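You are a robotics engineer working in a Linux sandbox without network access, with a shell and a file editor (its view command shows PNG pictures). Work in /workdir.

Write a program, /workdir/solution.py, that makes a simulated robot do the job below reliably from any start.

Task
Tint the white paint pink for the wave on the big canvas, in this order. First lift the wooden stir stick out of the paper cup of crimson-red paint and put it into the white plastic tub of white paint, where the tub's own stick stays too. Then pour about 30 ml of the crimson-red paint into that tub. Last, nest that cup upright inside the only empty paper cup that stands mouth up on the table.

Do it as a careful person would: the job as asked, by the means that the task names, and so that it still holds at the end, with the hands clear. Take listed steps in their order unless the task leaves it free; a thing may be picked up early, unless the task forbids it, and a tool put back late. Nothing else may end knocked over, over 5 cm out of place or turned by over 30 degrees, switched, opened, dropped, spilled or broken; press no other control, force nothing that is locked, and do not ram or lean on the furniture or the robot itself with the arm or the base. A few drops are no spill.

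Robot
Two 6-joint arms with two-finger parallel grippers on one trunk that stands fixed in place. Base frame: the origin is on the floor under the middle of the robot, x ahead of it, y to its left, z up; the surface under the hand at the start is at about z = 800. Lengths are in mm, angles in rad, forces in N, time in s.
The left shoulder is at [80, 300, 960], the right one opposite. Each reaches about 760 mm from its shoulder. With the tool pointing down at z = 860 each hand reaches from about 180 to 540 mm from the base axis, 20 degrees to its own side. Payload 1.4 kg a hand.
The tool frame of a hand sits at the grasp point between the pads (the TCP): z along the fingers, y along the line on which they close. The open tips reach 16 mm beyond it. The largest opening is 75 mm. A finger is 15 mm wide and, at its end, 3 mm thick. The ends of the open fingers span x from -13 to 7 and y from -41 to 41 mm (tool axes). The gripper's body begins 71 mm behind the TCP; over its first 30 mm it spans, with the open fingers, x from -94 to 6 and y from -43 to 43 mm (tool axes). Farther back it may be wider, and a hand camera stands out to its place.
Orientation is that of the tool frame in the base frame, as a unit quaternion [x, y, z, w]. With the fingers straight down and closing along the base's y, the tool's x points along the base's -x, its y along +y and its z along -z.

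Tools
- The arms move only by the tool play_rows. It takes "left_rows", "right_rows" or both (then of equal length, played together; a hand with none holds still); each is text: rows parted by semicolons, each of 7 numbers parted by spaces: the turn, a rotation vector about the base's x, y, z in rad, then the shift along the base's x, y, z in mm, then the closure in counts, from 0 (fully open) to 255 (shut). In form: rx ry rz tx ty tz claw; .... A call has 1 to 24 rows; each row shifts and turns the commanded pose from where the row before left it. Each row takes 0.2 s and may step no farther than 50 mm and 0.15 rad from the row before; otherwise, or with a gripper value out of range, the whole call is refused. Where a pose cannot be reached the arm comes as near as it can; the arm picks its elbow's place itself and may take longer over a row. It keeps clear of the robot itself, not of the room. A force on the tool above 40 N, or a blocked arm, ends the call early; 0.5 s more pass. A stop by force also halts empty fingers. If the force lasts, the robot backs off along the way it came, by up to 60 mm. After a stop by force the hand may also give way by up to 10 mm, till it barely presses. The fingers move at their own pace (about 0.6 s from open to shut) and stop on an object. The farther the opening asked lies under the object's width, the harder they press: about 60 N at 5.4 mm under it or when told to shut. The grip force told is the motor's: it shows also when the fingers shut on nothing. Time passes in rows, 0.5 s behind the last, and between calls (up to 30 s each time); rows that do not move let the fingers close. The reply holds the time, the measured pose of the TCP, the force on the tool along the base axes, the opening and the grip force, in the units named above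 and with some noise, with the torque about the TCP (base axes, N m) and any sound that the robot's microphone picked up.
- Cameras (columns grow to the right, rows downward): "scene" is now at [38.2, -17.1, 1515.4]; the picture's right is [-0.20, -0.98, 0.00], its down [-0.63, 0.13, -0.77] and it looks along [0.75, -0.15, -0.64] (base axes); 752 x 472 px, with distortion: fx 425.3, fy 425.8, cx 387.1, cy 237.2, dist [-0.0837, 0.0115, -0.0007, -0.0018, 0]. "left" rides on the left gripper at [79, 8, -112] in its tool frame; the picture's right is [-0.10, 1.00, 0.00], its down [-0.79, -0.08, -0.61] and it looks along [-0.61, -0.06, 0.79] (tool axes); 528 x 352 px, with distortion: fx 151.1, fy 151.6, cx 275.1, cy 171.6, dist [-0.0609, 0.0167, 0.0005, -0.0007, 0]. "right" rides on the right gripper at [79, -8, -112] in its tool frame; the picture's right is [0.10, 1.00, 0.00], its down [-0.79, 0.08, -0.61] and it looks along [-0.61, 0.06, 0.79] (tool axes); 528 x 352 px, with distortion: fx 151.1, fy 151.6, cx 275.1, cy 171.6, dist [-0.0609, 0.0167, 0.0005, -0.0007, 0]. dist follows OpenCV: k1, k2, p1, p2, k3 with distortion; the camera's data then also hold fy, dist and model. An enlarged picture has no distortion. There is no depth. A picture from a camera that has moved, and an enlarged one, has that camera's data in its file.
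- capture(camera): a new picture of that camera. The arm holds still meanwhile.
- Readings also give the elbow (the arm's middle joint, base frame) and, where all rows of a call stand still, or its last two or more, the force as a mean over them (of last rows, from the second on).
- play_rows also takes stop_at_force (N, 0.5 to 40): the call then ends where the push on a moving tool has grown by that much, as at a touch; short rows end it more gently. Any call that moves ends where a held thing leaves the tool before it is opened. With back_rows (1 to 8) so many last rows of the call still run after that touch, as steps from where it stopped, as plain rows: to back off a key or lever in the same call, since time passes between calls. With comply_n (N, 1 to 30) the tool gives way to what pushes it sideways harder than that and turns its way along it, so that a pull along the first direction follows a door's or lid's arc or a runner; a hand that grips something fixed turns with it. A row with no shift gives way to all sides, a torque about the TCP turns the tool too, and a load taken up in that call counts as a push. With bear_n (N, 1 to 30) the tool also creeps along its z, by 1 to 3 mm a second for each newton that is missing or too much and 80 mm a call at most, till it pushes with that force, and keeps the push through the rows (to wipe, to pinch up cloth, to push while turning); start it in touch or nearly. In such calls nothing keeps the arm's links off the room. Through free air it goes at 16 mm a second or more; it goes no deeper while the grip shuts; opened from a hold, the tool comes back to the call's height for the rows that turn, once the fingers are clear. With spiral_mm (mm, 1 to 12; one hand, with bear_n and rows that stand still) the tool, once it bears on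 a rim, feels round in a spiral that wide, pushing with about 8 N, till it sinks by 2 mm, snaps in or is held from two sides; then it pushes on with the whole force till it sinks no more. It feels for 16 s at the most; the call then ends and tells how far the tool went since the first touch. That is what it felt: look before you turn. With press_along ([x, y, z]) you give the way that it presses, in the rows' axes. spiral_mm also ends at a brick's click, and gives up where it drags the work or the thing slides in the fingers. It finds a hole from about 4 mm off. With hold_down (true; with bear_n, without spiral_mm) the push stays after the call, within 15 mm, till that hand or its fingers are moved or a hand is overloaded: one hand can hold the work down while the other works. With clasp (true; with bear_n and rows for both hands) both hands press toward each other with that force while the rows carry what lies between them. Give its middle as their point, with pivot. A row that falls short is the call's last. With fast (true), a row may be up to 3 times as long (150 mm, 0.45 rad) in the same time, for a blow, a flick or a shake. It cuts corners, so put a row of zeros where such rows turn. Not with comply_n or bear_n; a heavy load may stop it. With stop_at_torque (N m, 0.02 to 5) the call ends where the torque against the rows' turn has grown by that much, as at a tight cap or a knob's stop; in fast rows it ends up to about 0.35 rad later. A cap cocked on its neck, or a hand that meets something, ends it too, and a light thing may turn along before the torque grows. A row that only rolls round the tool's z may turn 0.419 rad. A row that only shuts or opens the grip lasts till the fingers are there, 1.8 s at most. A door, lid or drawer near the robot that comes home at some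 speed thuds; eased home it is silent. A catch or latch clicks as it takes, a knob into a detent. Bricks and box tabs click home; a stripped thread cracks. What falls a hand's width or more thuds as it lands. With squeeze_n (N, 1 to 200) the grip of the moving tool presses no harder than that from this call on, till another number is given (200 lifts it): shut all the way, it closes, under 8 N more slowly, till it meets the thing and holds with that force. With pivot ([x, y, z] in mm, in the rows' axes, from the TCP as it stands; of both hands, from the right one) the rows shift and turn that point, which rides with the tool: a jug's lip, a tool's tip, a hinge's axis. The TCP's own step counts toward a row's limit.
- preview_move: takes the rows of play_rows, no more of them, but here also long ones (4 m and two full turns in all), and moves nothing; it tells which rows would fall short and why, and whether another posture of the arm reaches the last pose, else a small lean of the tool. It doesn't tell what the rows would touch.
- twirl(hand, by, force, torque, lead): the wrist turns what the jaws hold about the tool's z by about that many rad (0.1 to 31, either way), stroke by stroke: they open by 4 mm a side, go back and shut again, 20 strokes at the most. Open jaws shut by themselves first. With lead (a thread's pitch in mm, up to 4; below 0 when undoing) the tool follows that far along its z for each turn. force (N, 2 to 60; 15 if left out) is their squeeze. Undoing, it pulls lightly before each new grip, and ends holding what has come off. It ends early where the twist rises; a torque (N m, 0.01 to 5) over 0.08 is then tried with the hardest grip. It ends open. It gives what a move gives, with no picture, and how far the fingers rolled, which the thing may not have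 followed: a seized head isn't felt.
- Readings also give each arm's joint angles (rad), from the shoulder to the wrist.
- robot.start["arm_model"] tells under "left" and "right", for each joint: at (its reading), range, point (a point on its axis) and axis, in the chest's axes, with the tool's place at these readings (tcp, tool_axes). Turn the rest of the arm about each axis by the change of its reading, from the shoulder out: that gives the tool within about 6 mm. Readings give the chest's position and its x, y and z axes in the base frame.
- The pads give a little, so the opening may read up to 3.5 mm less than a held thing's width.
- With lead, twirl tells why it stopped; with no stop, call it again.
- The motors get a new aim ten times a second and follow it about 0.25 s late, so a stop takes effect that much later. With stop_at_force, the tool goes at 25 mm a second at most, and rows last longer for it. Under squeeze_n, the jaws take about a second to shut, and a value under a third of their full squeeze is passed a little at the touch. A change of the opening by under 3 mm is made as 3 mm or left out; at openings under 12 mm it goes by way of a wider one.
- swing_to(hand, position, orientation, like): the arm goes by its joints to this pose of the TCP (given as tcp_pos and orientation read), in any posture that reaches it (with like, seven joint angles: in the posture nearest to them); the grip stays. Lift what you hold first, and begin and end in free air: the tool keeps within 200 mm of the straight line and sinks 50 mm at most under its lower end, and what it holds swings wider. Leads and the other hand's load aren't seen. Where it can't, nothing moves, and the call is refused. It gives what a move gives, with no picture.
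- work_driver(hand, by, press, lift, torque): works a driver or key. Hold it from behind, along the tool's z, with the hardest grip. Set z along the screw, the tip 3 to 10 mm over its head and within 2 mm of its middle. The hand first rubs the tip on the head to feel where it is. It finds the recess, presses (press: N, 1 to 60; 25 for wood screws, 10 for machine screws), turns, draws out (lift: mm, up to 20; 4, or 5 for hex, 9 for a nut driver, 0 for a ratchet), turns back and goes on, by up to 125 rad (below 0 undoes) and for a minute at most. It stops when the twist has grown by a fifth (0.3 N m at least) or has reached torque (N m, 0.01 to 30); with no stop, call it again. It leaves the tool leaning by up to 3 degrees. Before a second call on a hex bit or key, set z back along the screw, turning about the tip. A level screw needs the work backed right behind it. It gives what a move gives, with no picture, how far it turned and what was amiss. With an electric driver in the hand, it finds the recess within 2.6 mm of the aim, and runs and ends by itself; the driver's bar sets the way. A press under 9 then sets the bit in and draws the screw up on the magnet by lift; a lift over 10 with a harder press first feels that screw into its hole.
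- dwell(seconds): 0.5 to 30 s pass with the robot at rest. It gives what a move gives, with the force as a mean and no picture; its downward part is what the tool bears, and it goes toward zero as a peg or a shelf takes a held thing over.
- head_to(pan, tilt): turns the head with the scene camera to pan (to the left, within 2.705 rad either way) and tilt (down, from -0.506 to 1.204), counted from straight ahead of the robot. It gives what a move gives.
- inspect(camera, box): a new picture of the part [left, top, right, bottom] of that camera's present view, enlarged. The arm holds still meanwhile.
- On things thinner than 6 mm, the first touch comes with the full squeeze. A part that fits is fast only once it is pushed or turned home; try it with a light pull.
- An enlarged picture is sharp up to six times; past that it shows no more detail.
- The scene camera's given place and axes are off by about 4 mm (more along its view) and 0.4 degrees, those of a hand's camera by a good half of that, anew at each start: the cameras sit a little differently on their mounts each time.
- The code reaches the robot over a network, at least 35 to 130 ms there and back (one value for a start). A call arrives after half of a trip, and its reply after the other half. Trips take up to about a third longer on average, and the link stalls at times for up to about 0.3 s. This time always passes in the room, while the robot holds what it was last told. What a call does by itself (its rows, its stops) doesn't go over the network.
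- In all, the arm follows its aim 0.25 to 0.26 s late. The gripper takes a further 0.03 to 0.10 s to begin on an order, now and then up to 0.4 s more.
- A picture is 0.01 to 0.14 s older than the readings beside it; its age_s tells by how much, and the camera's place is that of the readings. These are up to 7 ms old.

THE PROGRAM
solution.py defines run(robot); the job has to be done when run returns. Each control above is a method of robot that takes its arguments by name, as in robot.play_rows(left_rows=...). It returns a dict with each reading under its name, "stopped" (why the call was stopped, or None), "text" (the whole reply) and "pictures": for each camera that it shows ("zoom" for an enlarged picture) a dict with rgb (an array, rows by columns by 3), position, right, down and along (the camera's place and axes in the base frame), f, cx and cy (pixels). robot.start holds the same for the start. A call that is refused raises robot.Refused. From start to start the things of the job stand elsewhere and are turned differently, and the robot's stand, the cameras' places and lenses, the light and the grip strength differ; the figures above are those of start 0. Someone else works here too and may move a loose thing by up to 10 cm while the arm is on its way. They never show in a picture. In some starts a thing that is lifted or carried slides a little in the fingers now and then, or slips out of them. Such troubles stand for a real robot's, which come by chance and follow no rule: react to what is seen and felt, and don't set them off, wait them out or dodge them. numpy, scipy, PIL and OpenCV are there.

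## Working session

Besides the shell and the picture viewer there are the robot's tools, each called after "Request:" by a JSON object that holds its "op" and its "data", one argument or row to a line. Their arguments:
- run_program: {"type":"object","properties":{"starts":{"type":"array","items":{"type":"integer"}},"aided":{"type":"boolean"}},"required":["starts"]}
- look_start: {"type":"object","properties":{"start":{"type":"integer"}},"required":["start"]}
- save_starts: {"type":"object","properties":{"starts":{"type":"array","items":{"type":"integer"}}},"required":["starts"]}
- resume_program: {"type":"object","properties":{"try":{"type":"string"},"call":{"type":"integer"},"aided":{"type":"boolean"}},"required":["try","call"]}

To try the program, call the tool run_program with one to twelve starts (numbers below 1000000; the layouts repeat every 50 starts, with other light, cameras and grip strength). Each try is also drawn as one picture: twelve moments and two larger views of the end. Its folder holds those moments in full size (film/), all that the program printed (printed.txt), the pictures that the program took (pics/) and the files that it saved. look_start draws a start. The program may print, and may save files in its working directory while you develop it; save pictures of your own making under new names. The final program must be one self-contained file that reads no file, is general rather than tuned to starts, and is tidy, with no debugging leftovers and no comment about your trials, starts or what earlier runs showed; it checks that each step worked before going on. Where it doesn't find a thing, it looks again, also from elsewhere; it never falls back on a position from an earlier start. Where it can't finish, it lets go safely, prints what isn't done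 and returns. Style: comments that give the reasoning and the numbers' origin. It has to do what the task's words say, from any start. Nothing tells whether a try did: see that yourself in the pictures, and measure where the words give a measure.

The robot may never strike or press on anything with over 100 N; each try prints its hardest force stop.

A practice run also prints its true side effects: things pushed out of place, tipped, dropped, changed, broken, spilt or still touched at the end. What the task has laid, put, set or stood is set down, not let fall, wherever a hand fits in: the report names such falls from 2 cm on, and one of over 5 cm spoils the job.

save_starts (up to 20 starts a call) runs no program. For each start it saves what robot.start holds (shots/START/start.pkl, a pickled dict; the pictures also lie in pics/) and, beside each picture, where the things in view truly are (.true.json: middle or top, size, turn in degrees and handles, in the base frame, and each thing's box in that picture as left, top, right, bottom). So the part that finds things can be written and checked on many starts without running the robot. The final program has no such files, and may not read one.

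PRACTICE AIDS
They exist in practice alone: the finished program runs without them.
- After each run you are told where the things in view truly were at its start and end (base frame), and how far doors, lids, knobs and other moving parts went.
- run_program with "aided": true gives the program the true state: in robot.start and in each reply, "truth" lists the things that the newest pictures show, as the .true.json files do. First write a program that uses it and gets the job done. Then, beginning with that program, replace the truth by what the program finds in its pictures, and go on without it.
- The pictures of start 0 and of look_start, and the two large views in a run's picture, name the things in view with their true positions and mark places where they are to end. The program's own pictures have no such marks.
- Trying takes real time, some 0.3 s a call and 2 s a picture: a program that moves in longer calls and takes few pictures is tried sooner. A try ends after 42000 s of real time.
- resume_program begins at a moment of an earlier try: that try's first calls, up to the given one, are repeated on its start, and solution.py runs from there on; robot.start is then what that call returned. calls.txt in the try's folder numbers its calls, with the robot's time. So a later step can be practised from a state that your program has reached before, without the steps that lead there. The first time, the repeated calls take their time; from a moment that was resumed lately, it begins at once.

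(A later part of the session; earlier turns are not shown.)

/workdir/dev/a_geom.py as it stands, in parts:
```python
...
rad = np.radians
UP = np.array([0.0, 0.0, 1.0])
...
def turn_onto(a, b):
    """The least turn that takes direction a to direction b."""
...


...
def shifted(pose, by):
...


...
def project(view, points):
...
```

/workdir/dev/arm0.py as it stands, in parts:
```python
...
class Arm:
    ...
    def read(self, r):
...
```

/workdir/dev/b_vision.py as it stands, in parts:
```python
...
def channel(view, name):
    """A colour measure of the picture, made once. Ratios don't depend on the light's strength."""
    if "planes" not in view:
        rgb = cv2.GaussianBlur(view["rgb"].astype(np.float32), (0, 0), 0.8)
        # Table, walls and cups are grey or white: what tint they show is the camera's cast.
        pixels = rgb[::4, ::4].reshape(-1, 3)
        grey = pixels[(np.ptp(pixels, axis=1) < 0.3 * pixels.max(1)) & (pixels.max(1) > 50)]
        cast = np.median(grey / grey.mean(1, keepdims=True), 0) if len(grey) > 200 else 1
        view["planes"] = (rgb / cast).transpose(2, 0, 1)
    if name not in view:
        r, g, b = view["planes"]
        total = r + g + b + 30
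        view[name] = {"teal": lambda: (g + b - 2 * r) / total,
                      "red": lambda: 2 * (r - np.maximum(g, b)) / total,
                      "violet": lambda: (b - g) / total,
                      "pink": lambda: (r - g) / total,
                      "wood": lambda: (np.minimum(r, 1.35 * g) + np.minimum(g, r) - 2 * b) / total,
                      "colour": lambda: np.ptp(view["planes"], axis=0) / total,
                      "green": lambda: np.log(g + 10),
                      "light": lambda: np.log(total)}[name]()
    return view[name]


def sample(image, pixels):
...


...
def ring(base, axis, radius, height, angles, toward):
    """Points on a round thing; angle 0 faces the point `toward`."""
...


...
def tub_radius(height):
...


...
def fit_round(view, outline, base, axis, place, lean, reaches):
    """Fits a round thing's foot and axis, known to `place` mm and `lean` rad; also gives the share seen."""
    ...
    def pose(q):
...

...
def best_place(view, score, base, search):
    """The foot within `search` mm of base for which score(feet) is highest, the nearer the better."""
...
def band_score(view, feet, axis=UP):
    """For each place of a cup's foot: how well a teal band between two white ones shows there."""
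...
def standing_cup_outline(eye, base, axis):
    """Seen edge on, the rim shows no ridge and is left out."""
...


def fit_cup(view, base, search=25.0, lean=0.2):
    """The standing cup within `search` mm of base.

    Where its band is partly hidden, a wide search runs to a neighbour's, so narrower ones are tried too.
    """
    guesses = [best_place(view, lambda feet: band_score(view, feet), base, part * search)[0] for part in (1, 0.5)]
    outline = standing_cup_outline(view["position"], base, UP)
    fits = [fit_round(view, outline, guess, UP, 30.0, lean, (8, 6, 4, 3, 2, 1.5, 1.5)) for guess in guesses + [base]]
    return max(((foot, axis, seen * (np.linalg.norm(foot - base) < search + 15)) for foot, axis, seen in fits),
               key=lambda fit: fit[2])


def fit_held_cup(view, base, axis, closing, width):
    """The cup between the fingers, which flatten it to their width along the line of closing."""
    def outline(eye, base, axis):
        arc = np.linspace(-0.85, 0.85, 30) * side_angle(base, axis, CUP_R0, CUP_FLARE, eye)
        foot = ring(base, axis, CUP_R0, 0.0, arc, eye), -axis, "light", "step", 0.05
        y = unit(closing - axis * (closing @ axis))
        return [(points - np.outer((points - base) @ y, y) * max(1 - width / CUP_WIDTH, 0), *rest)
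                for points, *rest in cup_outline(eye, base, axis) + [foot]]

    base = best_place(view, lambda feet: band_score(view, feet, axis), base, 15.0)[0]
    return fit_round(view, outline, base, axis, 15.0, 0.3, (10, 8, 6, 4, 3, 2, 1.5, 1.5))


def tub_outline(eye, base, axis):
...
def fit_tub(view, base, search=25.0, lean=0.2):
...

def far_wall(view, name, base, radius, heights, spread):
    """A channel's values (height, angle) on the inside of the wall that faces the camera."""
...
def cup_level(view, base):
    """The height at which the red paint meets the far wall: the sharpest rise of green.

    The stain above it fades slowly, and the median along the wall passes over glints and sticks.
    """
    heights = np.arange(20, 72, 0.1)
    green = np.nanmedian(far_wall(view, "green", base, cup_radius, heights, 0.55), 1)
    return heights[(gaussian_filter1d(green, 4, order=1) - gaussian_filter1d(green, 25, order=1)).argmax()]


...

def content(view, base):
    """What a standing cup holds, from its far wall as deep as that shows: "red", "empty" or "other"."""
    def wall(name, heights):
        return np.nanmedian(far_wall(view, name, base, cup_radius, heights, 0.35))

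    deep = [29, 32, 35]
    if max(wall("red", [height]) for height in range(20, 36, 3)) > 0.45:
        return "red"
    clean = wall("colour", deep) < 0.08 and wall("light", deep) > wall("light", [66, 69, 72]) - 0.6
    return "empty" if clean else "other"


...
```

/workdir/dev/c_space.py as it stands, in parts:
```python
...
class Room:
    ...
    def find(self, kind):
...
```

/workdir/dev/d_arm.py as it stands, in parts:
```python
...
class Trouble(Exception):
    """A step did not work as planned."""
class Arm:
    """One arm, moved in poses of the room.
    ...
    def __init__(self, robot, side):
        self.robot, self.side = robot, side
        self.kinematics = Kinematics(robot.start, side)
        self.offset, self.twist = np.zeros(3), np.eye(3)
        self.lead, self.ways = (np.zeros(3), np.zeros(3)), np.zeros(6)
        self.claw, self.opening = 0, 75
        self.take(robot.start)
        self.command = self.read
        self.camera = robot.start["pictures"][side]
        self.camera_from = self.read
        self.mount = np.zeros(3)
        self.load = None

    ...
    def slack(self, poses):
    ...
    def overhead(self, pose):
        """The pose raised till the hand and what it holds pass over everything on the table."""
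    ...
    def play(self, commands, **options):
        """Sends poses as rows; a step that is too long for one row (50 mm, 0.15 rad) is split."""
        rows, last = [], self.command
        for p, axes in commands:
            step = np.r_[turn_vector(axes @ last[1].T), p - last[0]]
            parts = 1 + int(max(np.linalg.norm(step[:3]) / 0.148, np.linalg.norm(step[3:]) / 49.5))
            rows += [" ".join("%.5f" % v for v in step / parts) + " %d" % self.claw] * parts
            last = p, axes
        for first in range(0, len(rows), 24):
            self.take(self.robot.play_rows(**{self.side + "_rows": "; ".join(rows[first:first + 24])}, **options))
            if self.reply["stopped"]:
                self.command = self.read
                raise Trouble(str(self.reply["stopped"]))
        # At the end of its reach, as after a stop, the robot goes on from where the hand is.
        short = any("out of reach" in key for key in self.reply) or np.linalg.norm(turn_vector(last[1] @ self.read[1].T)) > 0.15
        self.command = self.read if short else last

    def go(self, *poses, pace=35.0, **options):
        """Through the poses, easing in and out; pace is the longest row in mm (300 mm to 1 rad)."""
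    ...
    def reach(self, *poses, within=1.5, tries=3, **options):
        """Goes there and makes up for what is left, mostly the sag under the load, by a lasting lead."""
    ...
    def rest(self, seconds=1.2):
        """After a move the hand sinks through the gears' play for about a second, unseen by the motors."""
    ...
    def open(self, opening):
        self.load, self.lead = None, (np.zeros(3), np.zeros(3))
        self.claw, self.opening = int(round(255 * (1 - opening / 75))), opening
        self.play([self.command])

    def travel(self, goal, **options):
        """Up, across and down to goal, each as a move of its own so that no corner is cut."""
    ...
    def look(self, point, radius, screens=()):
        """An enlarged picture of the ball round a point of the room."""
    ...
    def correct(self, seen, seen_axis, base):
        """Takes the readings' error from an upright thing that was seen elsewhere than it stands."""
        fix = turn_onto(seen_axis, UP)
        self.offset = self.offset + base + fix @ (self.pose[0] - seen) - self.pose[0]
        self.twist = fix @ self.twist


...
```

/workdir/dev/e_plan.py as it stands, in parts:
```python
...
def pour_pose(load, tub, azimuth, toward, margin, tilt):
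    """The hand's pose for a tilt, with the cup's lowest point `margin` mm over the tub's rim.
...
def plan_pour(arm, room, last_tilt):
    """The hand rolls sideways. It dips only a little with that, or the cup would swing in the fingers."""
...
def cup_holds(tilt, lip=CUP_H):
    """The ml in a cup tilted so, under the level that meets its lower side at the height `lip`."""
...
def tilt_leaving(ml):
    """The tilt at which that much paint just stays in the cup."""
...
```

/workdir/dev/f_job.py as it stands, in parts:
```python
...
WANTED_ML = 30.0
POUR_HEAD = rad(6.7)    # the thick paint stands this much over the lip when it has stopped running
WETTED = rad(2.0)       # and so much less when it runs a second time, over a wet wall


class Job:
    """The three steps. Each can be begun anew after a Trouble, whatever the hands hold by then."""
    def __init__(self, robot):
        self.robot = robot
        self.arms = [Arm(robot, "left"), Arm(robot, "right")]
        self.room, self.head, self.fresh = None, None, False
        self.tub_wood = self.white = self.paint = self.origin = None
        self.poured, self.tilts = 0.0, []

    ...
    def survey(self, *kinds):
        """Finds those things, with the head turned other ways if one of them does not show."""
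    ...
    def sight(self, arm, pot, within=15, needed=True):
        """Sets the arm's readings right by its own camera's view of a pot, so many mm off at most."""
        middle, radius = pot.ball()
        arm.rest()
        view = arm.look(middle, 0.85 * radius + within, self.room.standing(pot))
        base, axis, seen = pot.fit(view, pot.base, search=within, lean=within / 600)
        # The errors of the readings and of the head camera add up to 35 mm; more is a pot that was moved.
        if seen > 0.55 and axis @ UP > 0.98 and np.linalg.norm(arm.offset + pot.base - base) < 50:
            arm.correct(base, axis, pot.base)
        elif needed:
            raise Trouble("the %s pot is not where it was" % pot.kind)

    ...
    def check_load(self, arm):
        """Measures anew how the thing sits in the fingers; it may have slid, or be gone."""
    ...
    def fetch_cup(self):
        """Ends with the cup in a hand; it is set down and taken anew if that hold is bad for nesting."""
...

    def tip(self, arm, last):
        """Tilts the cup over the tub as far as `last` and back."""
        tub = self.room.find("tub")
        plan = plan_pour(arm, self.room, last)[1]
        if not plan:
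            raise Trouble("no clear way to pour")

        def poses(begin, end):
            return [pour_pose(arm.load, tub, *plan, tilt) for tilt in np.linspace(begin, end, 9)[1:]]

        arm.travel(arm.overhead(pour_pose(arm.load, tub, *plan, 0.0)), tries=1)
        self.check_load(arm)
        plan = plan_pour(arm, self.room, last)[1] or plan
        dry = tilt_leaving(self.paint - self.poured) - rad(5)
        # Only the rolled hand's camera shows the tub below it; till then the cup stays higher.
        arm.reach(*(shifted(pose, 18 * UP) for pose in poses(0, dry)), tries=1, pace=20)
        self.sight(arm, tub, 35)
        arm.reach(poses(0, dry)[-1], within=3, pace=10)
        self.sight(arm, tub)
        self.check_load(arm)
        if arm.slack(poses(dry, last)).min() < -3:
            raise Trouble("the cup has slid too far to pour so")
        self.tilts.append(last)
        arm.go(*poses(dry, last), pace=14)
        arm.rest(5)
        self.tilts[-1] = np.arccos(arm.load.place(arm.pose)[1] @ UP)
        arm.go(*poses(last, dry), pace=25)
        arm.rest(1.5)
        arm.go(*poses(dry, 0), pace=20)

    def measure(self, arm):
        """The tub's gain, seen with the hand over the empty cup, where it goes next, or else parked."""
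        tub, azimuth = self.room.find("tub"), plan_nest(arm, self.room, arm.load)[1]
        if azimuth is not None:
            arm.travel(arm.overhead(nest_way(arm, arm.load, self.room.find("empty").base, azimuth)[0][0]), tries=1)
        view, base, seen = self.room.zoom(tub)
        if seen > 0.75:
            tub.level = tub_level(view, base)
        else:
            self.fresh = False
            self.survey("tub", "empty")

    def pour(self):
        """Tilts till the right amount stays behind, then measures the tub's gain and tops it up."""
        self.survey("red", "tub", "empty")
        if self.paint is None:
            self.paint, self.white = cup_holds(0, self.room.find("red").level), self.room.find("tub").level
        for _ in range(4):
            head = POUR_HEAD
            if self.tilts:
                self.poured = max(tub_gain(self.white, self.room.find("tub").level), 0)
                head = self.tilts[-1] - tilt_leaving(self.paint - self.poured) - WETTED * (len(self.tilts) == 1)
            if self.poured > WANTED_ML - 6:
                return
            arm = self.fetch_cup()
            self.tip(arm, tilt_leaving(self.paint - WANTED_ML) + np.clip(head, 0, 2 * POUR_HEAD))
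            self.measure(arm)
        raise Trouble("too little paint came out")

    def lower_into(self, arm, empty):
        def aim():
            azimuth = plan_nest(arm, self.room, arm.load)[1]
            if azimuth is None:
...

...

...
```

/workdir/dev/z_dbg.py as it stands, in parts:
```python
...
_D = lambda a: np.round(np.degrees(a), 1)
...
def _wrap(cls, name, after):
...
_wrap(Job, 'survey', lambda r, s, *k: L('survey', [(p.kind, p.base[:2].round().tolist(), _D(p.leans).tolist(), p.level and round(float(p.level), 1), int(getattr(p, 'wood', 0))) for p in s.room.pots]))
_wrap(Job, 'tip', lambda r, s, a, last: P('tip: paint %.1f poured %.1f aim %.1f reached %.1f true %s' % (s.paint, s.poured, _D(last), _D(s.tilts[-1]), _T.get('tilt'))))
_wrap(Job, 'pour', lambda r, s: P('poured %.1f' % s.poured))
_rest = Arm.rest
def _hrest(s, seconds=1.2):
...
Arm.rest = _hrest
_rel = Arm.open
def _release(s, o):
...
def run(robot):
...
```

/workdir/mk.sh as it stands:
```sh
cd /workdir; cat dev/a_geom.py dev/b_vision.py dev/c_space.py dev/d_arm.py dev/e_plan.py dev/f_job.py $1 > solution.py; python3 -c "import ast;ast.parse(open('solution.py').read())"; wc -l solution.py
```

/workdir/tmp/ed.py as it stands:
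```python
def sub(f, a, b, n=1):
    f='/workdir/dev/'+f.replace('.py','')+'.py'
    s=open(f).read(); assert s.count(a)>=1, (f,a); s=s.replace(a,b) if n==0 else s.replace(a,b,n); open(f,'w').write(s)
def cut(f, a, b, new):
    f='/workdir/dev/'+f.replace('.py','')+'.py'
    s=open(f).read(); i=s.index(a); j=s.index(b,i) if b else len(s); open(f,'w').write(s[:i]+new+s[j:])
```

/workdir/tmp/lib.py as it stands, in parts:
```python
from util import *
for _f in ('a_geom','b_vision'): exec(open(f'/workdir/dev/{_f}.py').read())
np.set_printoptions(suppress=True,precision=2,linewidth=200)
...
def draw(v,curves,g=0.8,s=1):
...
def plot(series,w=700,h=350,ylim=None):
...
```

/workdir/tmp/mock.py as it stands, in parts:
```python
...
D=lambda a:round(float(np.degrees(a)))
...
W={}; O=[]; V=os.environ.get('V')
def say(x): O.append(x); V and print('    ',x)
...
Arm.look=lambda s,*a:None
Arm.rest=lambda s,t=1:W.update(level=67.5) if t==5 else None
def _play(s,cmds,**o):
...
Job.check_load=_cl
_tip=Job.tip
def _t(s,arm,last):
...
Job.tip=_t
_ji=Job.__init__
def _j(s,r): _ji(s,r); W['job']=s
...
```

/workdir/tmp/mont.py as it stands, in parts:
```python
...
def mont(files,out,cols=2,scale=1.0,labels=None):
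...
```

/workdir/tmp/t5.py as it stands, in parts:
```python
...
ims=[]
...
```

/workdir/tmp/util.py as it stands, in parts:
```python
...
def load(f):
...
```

View /workdir/tmp/m.png

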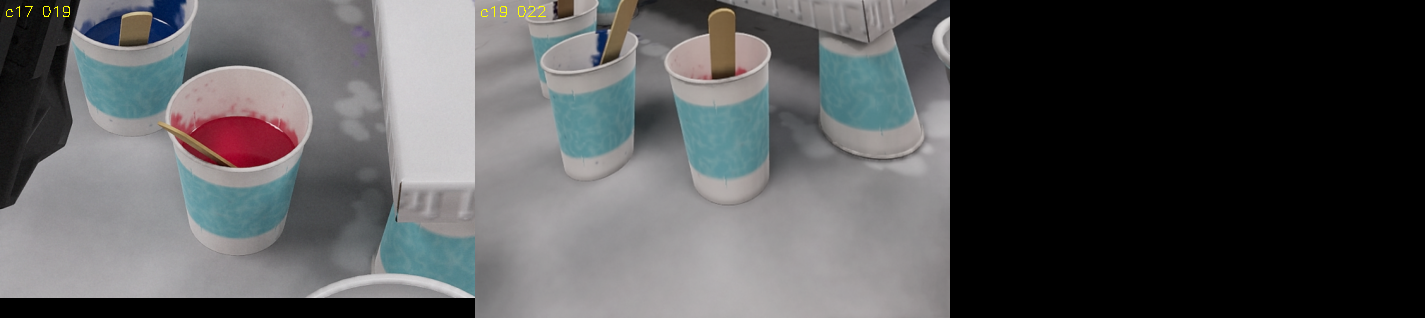

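```bash
cd /workdir/tmp; cat > e41.py <<'E'
from ed import *
cut('b_vision','def fit_cup(','def fit_held_cup(','''def misplaced(eye, seen, seen_axis, base):
    """How far a camera is from where it is thought to be, if it sees so what stands upright at base."""
    return base + turn_onto(seen_axis, UP) @ (eye - seen) - eye


def fit_cup(view, base, search=25.0, lean=0.2):
    """The standing cup near base, seen by a camera that is up to `search` mm off.

    Where its band is partly hidden, a wide search runs to a neighbour's, so narrower ones are tried too.
    """
    eye = view["position"]
    guesses = [best_place(view, lambda feet: band_score(view, feet), base, part * search)[0] for part in (1.4, 0.7)]
    fits = [fit_round(view, standing_cup_outline(eye, base, UP), guess, UP, 30.0, lean, (8, 6, 4, 3, 2, 1.5, 1.5))
            for guess in guesses + [base]]
    return max(((foot, axis, seen * (np.linalg.norm(misplaced(eye, foot, axis, base)) < search + 15))
                for foot, axis, seen in fits), key=lambda fit: fit[2])


''')
sub('f_job','''        # The errors of the readings and of the head camera add up to 35 mm; more is a pot that was moved.
        if seen > 0.55 and axis @ UP > 0.98 and np.linalg.norm(arm.offset + pot.base - base) < 50:
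''','''        # The errors of the readings and of the head camera add up to 35 mm; more is a pot that was moved.
        offset = arm.offset + misplaced(arm.pose[0], base, axis, pot.base)
        if seen > 0.55 and axis @ UP > 0.98 and np.linalg.norm(offset) < 55:
''')
sub('d_arm','''        fix = turn_onto(seen_axis, UP)
        self.offset = self.offset + base + fix @ (self.pose[0] - seen) - self.pose[0]
        self.twist = fix @ self.twist
''','''        self.offset = self.offset + misplaced(self.pose[0], seen, seen_axis, base)
        self.twist = turn_onto(seen_axis, UP) @ self.twist
''')
sub('d_arm','''        self.command = self.read
        self.camera =''','''        self.command = self.aim = self.read
        self.camera =''')
sub('d_arm','''                self.command = self.read
''','''                self.command = self.aim = self.read
''')
sub('d_arm','''        self.command = self.read if short else last
''','''        self.command, self.aim = self.read if short else last, last
''')
sub('d_arm','self.play([self.command]','self.play([self.aim]',0)
E
python3 e41.py; cd ..; cat > tmp/t12.py <<'E'
from lib import *
import pickle
def prof(v,b,ax,im,hs,spread=0.9):
    an=np.pi+np.linspace(-spread,spread,61)
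    pts=ring(b,ax,tub_radius(hs[:,None])-.5,hs[:,None],an,v['position'])
    return np.nanmedian(sample(im,project(v,pts)),1)
P=[];ims=[]
for r in sys.argv[1:]:
    d=pickle.load(open(f'{r}/live.pkl','rb')); print(r,d['white'],d['level']); ser=[]; hs=np.arange(56,76,.1); ax0=None
    for k,s in enumerate(d['S']):
        v=s['view']; b,ax,seen=fit_tub(v,s['base'],15,0.025)
        if k==1: ax0=ax
        b1,a1,s1=fit_round(v,tub_outline,b,ax if ax0 is None else ax0,30.,1e-4,(4,3,2,1.5,1.5))
        o=[]
        for bb,aa in ((b,ax),(b1,a1)):
            R=prof(v,bb,aa,np.log(v['planes'][0]+10),hs); pk=prof(v,bb,aa,channel(v,'pink'),hs)
            o+=[hs[gaussian_filter1d(R,10,order=2).argmax()],hs[gaussian_filter1d(pk,8,order=1).argmin()]]
        ser.append((hs,R+k*0.03))
        print('  t%.1f tilt %.1f true %s seen %.2f ax %s b %s | free %.1f %.1f fixed %.1f %.1f pink %.3f'%(s['t']-d['S'][0]['t'],np.degrees(s['tilt']),s['true']['tilt'],seen,np.degrees(ax[:2]).round(1),(b-s['base']).round(1),*o,pk[:50].mean()-pk[-50:].mean()))
        if k in (1,8,11,14): ims.append(draw(v,tub_outline(v['position'],b,ax))[::-1,::-1].copy())
    P.append(plot(ser,460,500))
mont(P,'tmp/m2.png',3,1); mont(ims,'tmp/m.png',4,.7)
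E
python3 tmp/t12.py runs/035_start2{1,4,5}
```

```text
runs/035_start21 63.30000000000019 67.60000000000025
  t0.0 tilt 39.1 true 37 seen 0.77 ax [0.1 0.3] b [-0.1 -0.6 -0.1] | free 63.3 62.0 fixed 63.3 61.9 pink 0.000
  t2.0 tilt 43.4 true 41 seen 0.73 ax [-0.2  0.2] b [-1.2  0.6  0.6] | free 63.2 62.9 fixed 63.2 63.0 pink 0.000
  t3.4 tilt 47.2 true 45 seen 0.80 ax [-1.5  0.9] b [-0.5 -0.4 -0. ] | free 63.6 64.6 fixed 63.5 64.5 pink 0.000
  t5.0 tilt 52.0 true 50 seen 0.84 ax [-1.5  0.9] b [-0.7 -0.2 -0.2] | free 63.9 64.2 fixed 63.9 72.7 pink 0.000
  t6.0 tilt 53.0 true 51 seen 0.84 ax [-1.4  0.9] b [-1.1 -0.2 -0.4] | free 64.1 63.5 fixed 64.0 70.7 pink 0.001
  t7.1 tilt 53.8 true 52 seen 0.83 ax [-1.4  0.9] b [-0.8 -0.4 -0.3] | free 64.6 63.9 fixed 64.4 63.8 pink 0.002
  t8.1 tilt 55.2 true 53 seen 0.80 ax [-1.5  1. ] b [-0.6 -0.  -0. ] | free 64.7 64.5 fixed 64.1 63.9 pink 0.004
  t9.2 tilt 56.0 true 54 seen 0.81 ax [-1.5  1. ] b [-0.9 -0.2 -0.2] | free 65.2 64.9 fixed 64.8 64.4 pink 0.010
  t10.2 tilt 56.8 true 55 seen 0.80 ax [-1.5  1. ] b [-1.3 -0.1 -0.5] | free 65.5 65.2 fixed 65.0 64.5 pink 0.014
  t11.2 tilt 57.8 true 56 seen 0.81 ax [-1.6  0.9] b [-1.2  0.1 -0.2] | free 65.6 65.3 fixed 65.2 64.7 pink 0.018
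  t12.3 tilt 59.0 true 57 seen 0.85 ax [-1.6  1. ] b [-1.2  0.1 -0.1] | free 66.2 65.8 fixed 66.1 65.5 pink 0.024
  t13.9 tilt 59.0 true 57 seen 0.84 ax [-1.5  1. ] b [-1.2  0.1 -0.2] | free 66.8 66.5 fixed 66.5 66.0 pink 0.032
  t15.5 tilt 59.0 true 57 seen 0.82 ax [-1.6  1. ] b [-1.2  0.1 -0.2] | free 67.3 66.9 fixed 66.8 66.4 pink 0.039
  t18.1 tilt 59.0 true 57 seen 0.83 ax [-1.5  1. ] b [-1.2  0.1 -0.2] | free 67.7 67.2 fixed 67.3 66.7 pink 0.050
  t22.7 tilt 59.0 true 57 seen 0.85 ax [-1.5  1. ] b [-1.2  0.1 -0.1] | free 68.0 67.5 fixed 67.7 67.1 pink 0.054
  t31.3 tilt 59.0 true 57 seen 0.85 ax [-1.6  1. ] b [-1.2 -0.1  0. ] | free 68.3 67.7 fixed 67.9 67.3 pink 0.066
  t35.3 tilt 43.6 true 42 seen 0.76 ax [-0.3 -0.5] b [0.6 1.  0.3] | free 67.2 66.1 fixed 67.8 67.0 pink 0.066
runs/035_start24 63.700000000000195 66.40000000000023
  t0.0 tilt 40.7 true 40 seen 0.88 ax [-0.1 -0.1] b [ 0.2  0.  -0.2] | free 64.1 65.6 fixed 64.1 65.6 pink -0.001
  t2.1 tilt 44.7 true 44 seen 0.92 ax [0. 0.] b [-0.3 -0.1  0.8] | free 64.1 74.5 fixed 64.1 74.5 pink -0.001
  t3.5 tilt 48.6 true 48 seen 0.92 ax [ 0.1 -0. ] b [-0.9 -0.  -0.3] | free 64.0 65.6 fixed 64.0 65.6 pink -0.001
  t5.1 tilt 53.0 true 52 seen 0.93 ax [ 0.1 -0.1] b [-0.8  0.1 -0.1] | free 64.2 66.1 fixed 64.1 66.0 pink -0.001
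  t6.2 tilt 53.6 true 53 seen 0.92 ax [ 0.1 -0.1] b [-1.   0.1 -0.1] | free 64.1 65.8 fixed 63.9 65.7 pink -0.001
  t7.4 tilt 55.0 true 54 seen 0.90 ax [ 0.  -0.2] b [-0.8  0.2 -0.4] | free 64.1 73.0 fixed 64.1 73.2 pink -0.001
  t8.4 tilt 56.1 true 55 seen 0.85 ax [ 1.1 -0.9] b [-1.8  0.7 -0.2] | free 64.2 65.6 fixed 64.0 65.3 pink -0.001
  t9.5 tilt 57.0 true 56 seen 0.85 ax [ 1.1 -0.9] b [-1.6  0.3  0.1] | free 64.4 66.0 fixed 64.1 65.7 pink 0.000
  t10.5 tilt 57.8 true 57 seen 0.86 ax [ 1.1 -1. ] b [-1.6  0.7  0.3] | free 64.7 65.8 fixed 64.3 65.6 pink 0.003
  t11.5 tilt 59.0 true 58 seen 0.86 ax [ 1.1 -1.1] b [-1.9  0.7 -0.2] | free 64.9 64.7 fixed 64.4 64.4 pink 0.006
  t12.6 tilt 60.0 true 59 seen 0.89 ax [ 0.  -0.3] b [-1.3  0.4 -1.3] | free 65.2 65.0 fixed 65.0 64.9 pink 0.010
  t14.2 tilt 60.0 true 59 seen 0.86 ax [ 1.1 -0.8] b [-2.   0.6  0. ] | free 65.8 65.5 fixed 65.5 65.2 pink 0.019
  t15.8 tilt 60.0 true 59 seen 0.87 ax [ 1.1 -1. ] b [-2.   0.7 -0.1] | free 66.2 65.8 fixed 65.8 65.4 pink 0.026
  t18.4 tilt 60.0 true 59 seen 0.85 ax [ 1.1 -0.9] b [-2.   0.5 -0.2] | free 66.5 66.0 fixed 66.1 65.5 pink 0.035
  t23.0 tilt 60.0 true 59 seen 0.83 ax [ 1.2 -0.8] b [-2.1  0.6  0. ] | free 66.9 66.3 fixed 66.6 66.0 pink 0.048
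  t31.7 tilt 60.1 true 59 seen 0.83 ax [ 1.1 -0.6] b [-2.4  0.4  0.5] | free 66.9 66.2 fixed 66.8 66.2 pink 0.058
  t35.6 tilt 45.0 true 44 seen 0.87 ax [-0.1 -0. ] b [-2.4 -2.3  1.1] | free 66.8 66.2 fixed 66.9 66.3 pink 0.057
runs/035_start25 63.700000000000195 67.80000000000025
  t0.0 tilt 38.9 true 39 seen 0.74 ax [ 1.  -0.4] b [-0.6  0.3  0.5] | free 64.1 65.7 fixed 64.1 65.7 pink -0.003
  t3.1 tilt 47.1 true 48 seen 0.86 ax [ 1.5 -0.4] b [-1.5  0.8 -1.3] | free 64.3 66.2 fixed 64.3 66.2 pink -0.002
  t5.0 tilt 50.6 true 52 seen 0.86 ax [ 0.6 -0.1] b [-0.7  0.7 -1.5] | free 64.3 67.0 fixed 64.3 66.8 pink -0.002
  t6.7 tilt 54.5 true 55 seen 0.83 ax [ 0.7 -0.2] b [-0.5  1.  -2. ] | free 64.5 74.6 fixed 64.3 67.6 pink -0.003
  t8.2 tilt 55.6 true 57 seen 0.83 ax [ 0.7 -0.2] b [-0.5  0.9 -1.8] | free 64.7 65.5 fixed 64.5 67.2 pink -0.002
  t9.4 tilt 57.1 true 58 seen 0.81 ax [ 0.8 -0.2] b [-0.9  1.  -1.9] | free 64.9 65.3 fixed 64.8 65.2 pink 0.001
  t10.5 tilt 57.7 true 59 seen 0.83 ax [ 0.8 -0.2] b [-0.4  1.  -1.8] | free 65.4 66.5 fixed 65.2 65.3 pink 0.004
  t11.9 tilt 59.0 true 60 seen 0.83 ax [ 0.7 -0.2] b [-0.4  1.3 -1.7] | free 65.5 65.2 fixed 65.5 65.3 pink 0.009
  t13.2 tilt 60.5 true 61 seen 0.82 ax [ 0.9 -0.4] b [-0.8  1.8 -2.7] | free 66.2 66.0 fixed 66.3 66.0 pink 0.016
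  t14.3 tilt 61.2 true 62 seen 0.81 ax [ 0.7 -0.3] b [-0.3  1.2 -1.5] | free 66.5 66.1 fixed 66.5 66.0 pink 0.019
  t15.6 tilt 61.8 true 63 seen 0.81 ax [ 0.8 -0.3] b [ 0.1  1.1 -2.1] | free 67.3 66.5 fixed 67.1 66.3 pink 0.027
  t17.3 tilt 61.8 true 63 seen 0.84 ax [ 0.7 -0.3] b [ 0.   1.3 -1.9] | free 67.5 66.9 fixed 67.4 66.8 pink 0.036
  t19.1 tilt 61.8 true 63 seen 0.83 ax [ 0.8 -0.3] b [ 0.1  1.3 -2. ] | free 67.9 67.3 fixed 67.7 67.1 pink 0.043
  t21.8 tilt 61.8 true 63 seen 0.83 ax [ 0.8 -0.3] b [ 0.1  1.3 -1.9] | free 68.1 67.4 fixed 68.1 67.4 pink 0.053
  t26.5 tilt 61.8 true 63 seen 0.83 ax [ 0.8 -0.3] b [ 0.2  1.4 -1.8] | free 68.5 67.8 fixed 68.4 67.6 pink 0.065
  t35.2 tilt 61.9 true 63 seen 0.84 ax [ 0.7 -0.2] b [ 0.4  1.5 -1.5] | free 68.6 67.7 fixed 68.5 67.6 pink 0.072
  t39.1 tilt 47.1 true 48 seen 0.85 ax [0.6 0.1] b [ 2.   2.  -0.6] | free 68.6 67.8 fixed 68.9 68.1 pink 0.072
```

View /workdir/tmp/m.png

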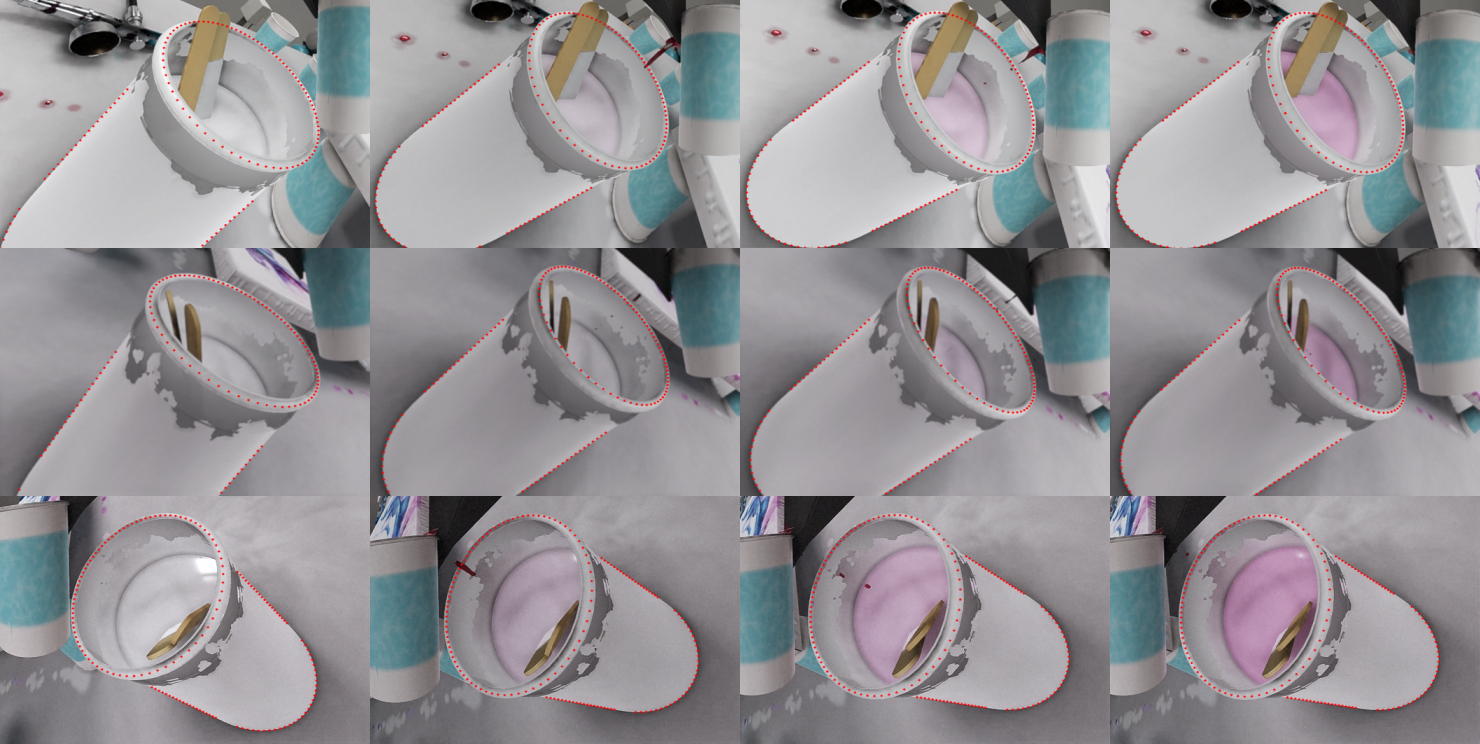

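View /workdir/tmp/m2.png

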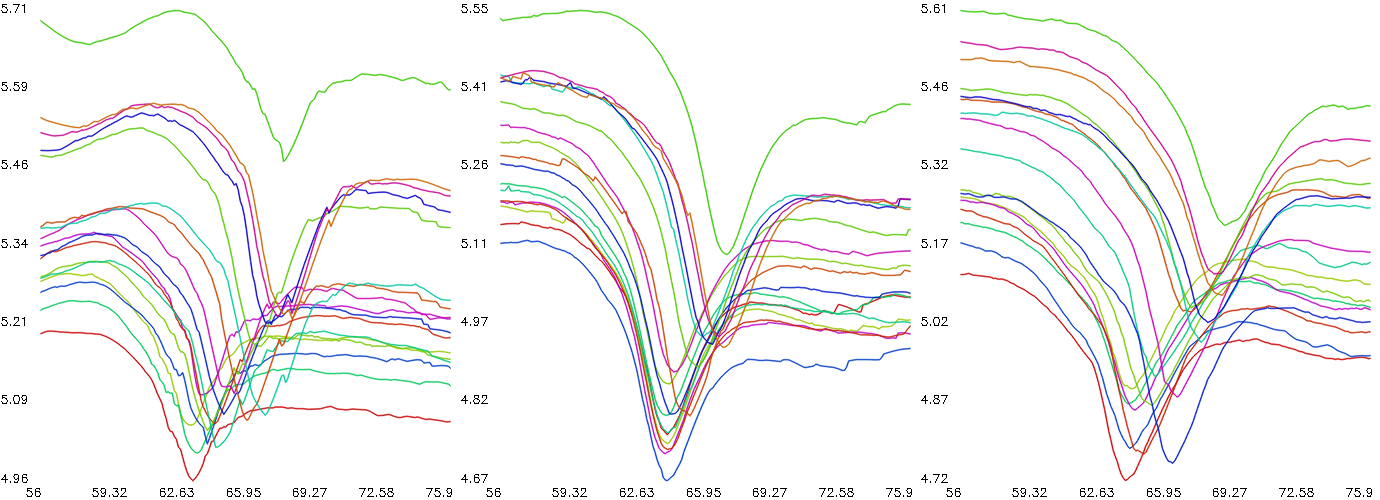

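```bash
cd /workdir; cat > tmp/t13.py <<'E'
from lib import *
import pickle
for r in sys.argv[1:]:
    d=pickle.load(open(f'{r}/live.pkl','rb')); S=d['S'][1:-1]; b=S[0]['base']; B=[]
    for s in S:
        b,_,seen=fit_round(s['view'],tub_outline,b,UP,30.,1e-4,(4,3,2,1.5,1.5) if not B else (3,2,1.5,1.5)); B.append(b); s['seen']=seen
    print(r,'head %.1f'%(d['level']-d['white']),'seen',min(s['seen'] for s in S))
    for s in (S[0],S[-1]):
        e=s['view']['position']-s['base']; dd=np.hypot(*e[:2]); print('   cam',dd.round(),e[2].round(),'deepest',(108-(e[2]-108)/(dd-54)*104).round())
    for spread,sg in ((.4,10),(.6,10),(.6,15),(.9,10)):
        L=[];C=[]
        for s,b in zip(S,B):
            v=s['view']; v['rl']=np.log(v['planes'][0]+10); hs=np.arange(57,75,.1)
            R=np.nanmedian(far_wall(v,'rl',b,tub_radius,hs,spread),1); c=gaussian_filter1d(R,sg,order=2); L.append(hs[30:-30][c[30:-30].argmax()]); C.append(c[30:-30].max()*100)
        print('  ',spread,sg,(np.array(L)-L[0]).round(1),'L0 %.1f'%L[0],'clear %.3f %.3f'%(min(C),max(C)))
E
python3 tmp/t13.py runs/035_start2{1,4,5}
```

```text
runs/035_start21 head 4.3 seen 0.6592592592592592
   cam 153.0 180.0 deepest 32.0
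   cam 150.0 185.0 deepest 24.0
   0.4 10 [0.  0.1 0.5 0.8 1.2 1.1 1.6 1.9 2.1 2.9 3.4 3.8 4.2 4.3 4.9] L0 63.1 clear 0.085 0.103
   0.6 10 [0.  0.2 0.5 0.8 1.2 1.1 1.6 1.9 2.  2.9 3.4 3.8 4.2 4.3 4.9] L0 63.1 clear 0.080 0.099
   0.6 15 [0.  0.1 0.5 0.8 1.2 1.1 1.7 2.  2.1 2.9 3.4 3.8 4.2 4.3 4.9] L0 63.2 clear 0.040 0.051
   0.9 10 [0.  0.2 0.6 0.6 1.2 1.  1.5 1.8 2.  2.7 3.3 3.7 4.  4.1 4.7] L0 63.3 clear 0.044 0.076
runs/035_start24 head 2.7 seen 0.8270676691729323
   cam 146.0 167.0 deepest 41.0
   cam 146.0 167.0 deepest 41.0
   0.4 10 [ 0.  -0.1  0.1  0.   0.2  0.1  0.2  0.4  0.5  1.1  1.6  1.9  2.2  2.6  2.8] L0 64.0 clear 0.085 0.105
   0.6 10 [ 0.  -0.1  0.1  0.   0.1  0.   0.1  0.3  0.5  1.1  1.5  1.8  2.1  2.6  2.8] L0 64.0 clear 0.084 0.099
   0.6 15 [ 0.  -0.1  0.1  0.   0.1  0.   0.1  0.3  0.4  1.1  1.5  1.8  2.1  2.6  2.8] L0 64.1 clear 0.047 0.056
   0.9 10 [0.  0.  0.1 0.  0.1 0.  0.1 0.3 0.4 1.  1.5 1.8 2.1 2.5 2.8] L0 64.0 clear 0.085 0.099
runs/035_start25 head 4.1 seen 0.6466666666666666
   cam 137.0 218.0 deepest -30.0
   cam 131.0 216.0 deepest -38.0
   0.4 10 [0.  0.  0.2 0.3 0.5 1.1 1.4 1.7 2.2 2.9 3.2 3.7 3.9 4.2 4.3] L0 64.0 clear 0.066 0.115
   0.6 10 [0.  0.  0.2 0.4 0.7 1.2 1.4 1.8 2.2 2.9 3.3 3.8 4.1 4.4 4.4] L0 63.9 clear 0.065 0.112
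   0.6 15 [0.  0.  0.2 0.5 0.7 1.2 1.5 1.9 2.2 3.  3.3 3.8 4.1 4.4 4.4] L0 64.0 clear 0.037 0.061
   0.9 10 [0.  0.1 0.3 0.5 0.7 1.2 1.3 1.9 2.3 3.  3.3 3.8 3.9 4.4 4.5] L0 63.9 clear 0.061 0.086
```

```bash
cd /workdir/tmp; cat > e42.py <<'E'
from ed import *
sub('b_vision','''                      "green": lambda: np.log(g + 10),
''','''                      "red light": lambda: np.log(r + 10),
                      "green light": lambda: np.log(g + 10),
''')
sub('b_vision','far_wall(view, "green", base','far_wall(view, "green light", base')
sub('b_vision','''def content(view, base):''','''def crease(view, base, near):
    """The height of that crease, near an earlier one, or None. In red light the tint doesn't shift it."""
    heights = near + np.arange(-5, 6, 0.1)
    red = np.nanmedian(far_wall(view, "red light", base, tub_radius, heights, 0.6), 1)
    darkness = gaussian_filter1d(red, 12, order=2)[30:-30]
    return heights[30 + darkness.argmax()] if darkness.max() > 3e-4 else None       # it measures 5 to 9e-4


def content(view, base):''')
cut('f_job','    def tip(','    def measure(','''    def tip(self, arm):
        """Tilts the cup over the tub, lets what is still wanted run out and rights the cup."""
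        tub, dry = self.room.find("tub"), tilt_leaving(self.paint - self.poured) - rad(5)
        steepest = tilt_leaving(self.paint - WANTED_ML) + POUR_HEAD + rad(6)
        plan = plan_pour(arm, self.room, steepest)[1]
        if not plan:
            raise Trouble("no clear way to pour")

        def pose(tilt):
            return pour_pose(arm.load, tub, *plan, tilt)

        def poses(begin, end):
            return [pose(tilt) for tilt in np.linspace(begin, end, 9)[1:]]

        arm.travel(arm.overhead(pose(0.0)), tries=1)
        self.check_load(arm)
        plan = plan_pour(arm, self.room, steepest)[1] or plan
        # Only the rolled hand's camera shows the tub below it; till then the cup stays higher.
        arm.reach(*(shifted(p, 18 * UP) for p in poses(0, dry)), tries=1, pace=20)
        self.sight(arm, tub, 35)
        arm.reach(pose(dry), within=3, pace=10)
        self.sight(arm, tub)
        self.check_load(arm)
        if arm.slack(poses(dry, steepest)).min() < -3:
            raise Trouble("the cup has slid too far to pour so")
        self.tipped = True
        tilt = self.meter(arm, tub, pose, dry + rad(7), steepest)
        arm.go(*poses(tilt, dry), pace=25)
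        arm.rest(1.5)
        arm.go(*poses(dry, 0), pace=20)

    def meter(self, arm, tub, pose, tilt, steepest):
        """Watches the tub's level rise, about once a second, and gives the tilt at which it is enough.

        The cup is tilted on only while the paint runs too slowly, and the less is missing, the
        slower it should run. If the level doesn't show, the gain is reckoned from the tilt.
        """
        left, wanted = self.paint - self.poured, WANTED_ML - self.poured
        base, levels, gains = tub.base, [], [0.0, 0.0]
        arm.go(pose(tilt), pace=14)
        for _ in range(45):
            view = arm.look(tub.base + 85 * UP, 78)
            base, _, seen = fit_round(view, tub_outline, base, UP, 30.0, 1e-4, (4, 3, 2, 1.5, 1.5))
            if seen < 0.4 or np.linalg.norm(base - tub.base) > 15:
                raise Trouble("the tub is not under the cup")
            level = crease(view, base, levels[-1] if levels else tub.level)
            if level and (levels or len(gains) < 4):
                levels.append(level)
                gains.append(tub_gain(levels[0], level))
            else:
                gains.append(max(left - cup_holds(tilt - POUR_HEAD), gains[-1]))
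            missing, rate = wanted - gains[-1], (gains[-1] - gains[-3]) / 2
            if missing < rate + 0.5:            # that much runs on while the cup comes back
                break
            if rate < 0.5 + missing / 7 and tilt < steepest:
                tilt += rad(1.2)
                arm.go(pose(tilt))
            else:
                arm.rest(0.5)
        return tilt

''')
cut('f_job','    def pour(','    def lower_into(','''    def pour(self):
        """Pours, has the head camera measure the tub's gain anew, and tops it up if need be."""
        self.survey("red", "tub", "empty")
        if not self.tipped:
            self.paint, self.white = cup_holds(0, self.room.find("red").level), self.room.find("tub").level
        for _ in range(4):
            self.poured = max(tub_gain(self.white, self.room.find("tub").level), 0) * self.tipped
            if self.poured > WANTED_ML - 5:
                return
            arm = self.fetch_cup()
            self.tip(arm)
            self.measure(arm)
        raise Trouble("too little paint came out")

''')
sub('f_job','''WETTED = rad(2.0)       # and so much less when it runs a second time, over a wet wall
''','')
sub('f_job','self.poured, self.tilts = 0.0, []','self.poured, self.tipped = 0.0, False')
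cut('z_dbg',"_wrap(Job, 'tip'","_wrap(Job, 'pour'",'''_G = []
_tg = tub_gain
def tub_gain(a, b):
    g = _tg(a, b); _G.append(int(round(g))); return g
_m = Job.meter
def _meter(s, *a):
    _G.clear(); r = _m(s, *a); P('meter: paint %.0f poured %.0f tilt %.1f (nom %.1f) true %s' % (s.paint, s.poured, _D(r), _D(a[-1]) - 6, _T.get('cup', {}).get('tilt')), *_G); return r
Job.meter = _meter
''')
cut('z_dbg',"_rest = Arm.rest","_rel = Arm.open","")
E
python3 e42.py; python3 - <<'E'
s=open('/workdir/tmp/mock.py').read()
s=s.replace("Arm.rest=lambda s,t=1:W.update(level=67.5) if t==5 else None","Arm.rest=lambda s,t=1:None")
a=s.index("_tip=Job.tip"); b=s.index("_ji=Job.__init__")
s=s[:a]+'''def _t(s,arm,tub,pose,tilt,last):
    arm.go(*[pose(t) for t in np.linspace(tilt,last,5)]); W['level']=67.5
    p=plan_pour(arm,s.room,last)[1]; say('pour az%d as%d m%d'%(D(p[0]),D(p[1]-p[0]),p[2]) if p else 'pour'); return last
Job.meter=_t
'''+s[b:]
open('/workdir/tmp/mock.py','w').write(s)
E
cd ..; sh mk.sh dev/z_dbg.py; cat tmp/mockall.sh; nproc; timeout 550 sh tmp/mockall.sh; sort -n tmp/mk.txt | cut -c1-200
```

```text
1597 solution.py
cd /workdir; export OMP_NUM_THREADS=1 OPENBLAS_NUM_THREADS=1
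python3 tmp/mock.py $(seq 0 2 39) > tmp/mk_a.txt 2>&1 & python3 tmp/mock.py $(seq 1 2 39) > tmp/mk_b.txt 2>&1; wait; sort -n tmp/mk_a.txt tmp/mk_b.txt > tmp/mk.txt
2
0 stick l az-32 p25; set az-57 p34; cup r az-12 p28; down [678. -63.]; cup l az-42 p21; pour az-47 as80 m18; nest az-21 p18 h27 sl3 23s
1 stick l az-32 p25; set az-59 p40; cup l az-15 p21; pour az-44 as-80 m18; nest az7 p21 h27 sl0 8s
2 stick l az-32 p25; set az-57 p40; cup r az-15 p19; pour az14 as80 m18; nest az20 p16 h27 sl3 8s
3 stick l az-32 p25; set az-55 p40; cup l az-12 p19; pour az-50 as-80 m18; nest az2 p19 h27 sl0 8s
4 stick l az-32 p25; set az-57 p40; cup l az-9 p24; pour az-47 as80 m18; nest az-7 p24 h27 sl0 9s
5 stick l az-32 p25; set az-56 p40; cup l az-15 p24; pour az-41 as80 m18; nest az-17 p24 h27 sl0 8s
6 stick l az-32 p25; set az-56 p40; cup l az-8 p28; pour az-46 as80 m18; nest az15 p28 h27 sl0 8s
7 stick l az-32 p25; set az-57 p40; cup l az-14 p24; pour az-47 as80 m18; nest az5 p24 h27 sl0 8s
8 stick l az-32 p25; set az-57 p40; cup l az-8 p28; pour az-52 as80 m18; nest az4 p28 h27 sl0 9s
9 stick l az-32 p25; set az-54 p40; cup r az-10 p24; pour az20 as80 m18; nest az39 p24 h27 sl0 9s
10 stick l az-32 p25; set az-54 p40; cup l az-13 p19; pour az-44 as-80 m18; nest az-5 p13 h27 sl6 9s
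11 stick l az-32 p25; set az-58 p40; cup l az-12 p21; pour az-43 as80 m18; nest az-9 p21 h27 sl0 8s
12 stick l az-32 p25; set az-56 p40; cup l az-8 p28; pour az-51 as80 m18; nest az-16 p28 h27 sl0 9s
13 stick l az-32 p25; set az-54 p40; cup l az-13 p21; pour az-44 as80 m18; nest az-8 p21 h27 sl0 9s
14 stick l az-32 p25; set az-57 p40; cup l az-9 p28; pour az-47 as-80 m18; nest az-18 p28 h28 sl0 9s
15 stick l az-32 p20; set az-57 p35; cup r az-12 p28; down [671. -66.]; cup l az-43 p19; pour az-47 as-80 m18; nest az-9 p16 h27 sl3 29s
16 stick l az-32 p25; set az-57 p40; cup l az-8 p28; pour az-47 as80 m18; nest az12 p28 h27 sl0 9s
17 stick l az-32 p25; set az-55 p40; cup l az-7 p28; pour az-50 as80 m18; nest az3 p28 h27 sl0 10s
18 stick l az-32 p25; set az-56 p40; cup l az-8 p28; pour az-51 as80 m18; nest az-9 p28 h29 sl0 9s
19 stick l az-32 p25; set az-54 p40; cup l az-12 p19; pour az-44 as-80 m18; nest az15 p19 h27 sl0 8s
20 stick l az-32 p20; set az-56 p35; cup r az-8 p19; down [606.  -9.]; cup l az-39 p24; pour az-41 as80 m18; nest az-5 p24 h27 sl0 19s
21 stick l az-32 p25; set az-53 p40; cup l az-15 p19; pour az-43 as80 m18; nest az-7 p19 h27 sl0 8s
22 stick l az-32 p25; set az-54 p40; cup l az-8 p28; pour az-44 as80 m18; nest az-13 p28 h27 sl0 10s
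23 stick l az-32 p25; set az-56 p40; cup l az-8 p28; pour az-51 as80 m18; nest az-28 p28 h27 sl0 10s
24 stick l az-32 p25; set az-53 p40; cup l az-12 p19; pour az-43 as-80 m18; nest az-7 p19 h27 sl0 8s
25 stick l az-32 p25; set az-56 p40; cup l az-8 p28; pour az-51 as80 m18; nest az-40 p28 h27 sl0 10s
26 stick l az-32 p25; set az-58 p40; cup l az-9 p28; pour az-48 as80 m18; nest az-24 p28 h27 sl0 8s
27 stick l az-32 p25; set az-58 p40; cup l az-7 p28; pour az-43 as80 m18; nest az9 p28 h27 sl0 9s
28 stick l az-32 p25; set az-54 p40; cup l az-8 p28; pour az-44 as80 m18; nest az-14 p28 h27 sl0 9s
29 stick l az-32 p20; set az-57 p35; cup r az-11 p28; down [675. -63.]; cup l az-46 p24; pour az-47 as80 m18; nest az-16 p24 h28 sl0 25s
30 stick l az-32 p25; set az-58 p40; cup l az-7 p28; pour az-43 as80 m18; nest az-27 p28 h28 sl0 10s
31 stick l az-32 p25; set az-59 p40; cup l az-8 p28; pour az-44 as80 m18; nest az-28 p28 h30 sl0 10s
32 stick l az-32 p25; set az-55 p40; cup l az-7 p28; pour az-50 as80 m18; nest az-18 p28 h27 sl0 11s
33 stick l az-32 p20; set az-56 p35; cup r az-12 p19; pour az18 as80 m18; nest az28 p14 h27 sl5 9s
34 stick l az-32 p25; set az-54 p40; cup l az-8 p28; pour az-44 as80 m18; nest az10 p28 h27 sl0 9s
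35 stick l az-32 p25; set az-54 p40; cup l az-15 p21; pour az-44 as-80 m18; nest az-8 p21 h28 sl0 9s
36 stick l az-32 p25; set az-58 p40; cup l az-9 p28; pour az-48 as80 m18; nest az-8 p28 h27 sl0 9s
37 stick l az-32 p25; set az-55 p40; cup l az-12 p19; pour az-40 as80 m18; nest az-12 p12 h29 sl7 8s
38 stick l az-32 p25; set az-55 p40; cup l az-12 p19; pour az-40 as80 m18; nest az-13 p10 h33 sl9 8s
39 stick l az-32 p25; set az-56 p40; cup l az-8 p28; pour az-51 as80 m18; nest az14 p28 h30 sl0 9s
```

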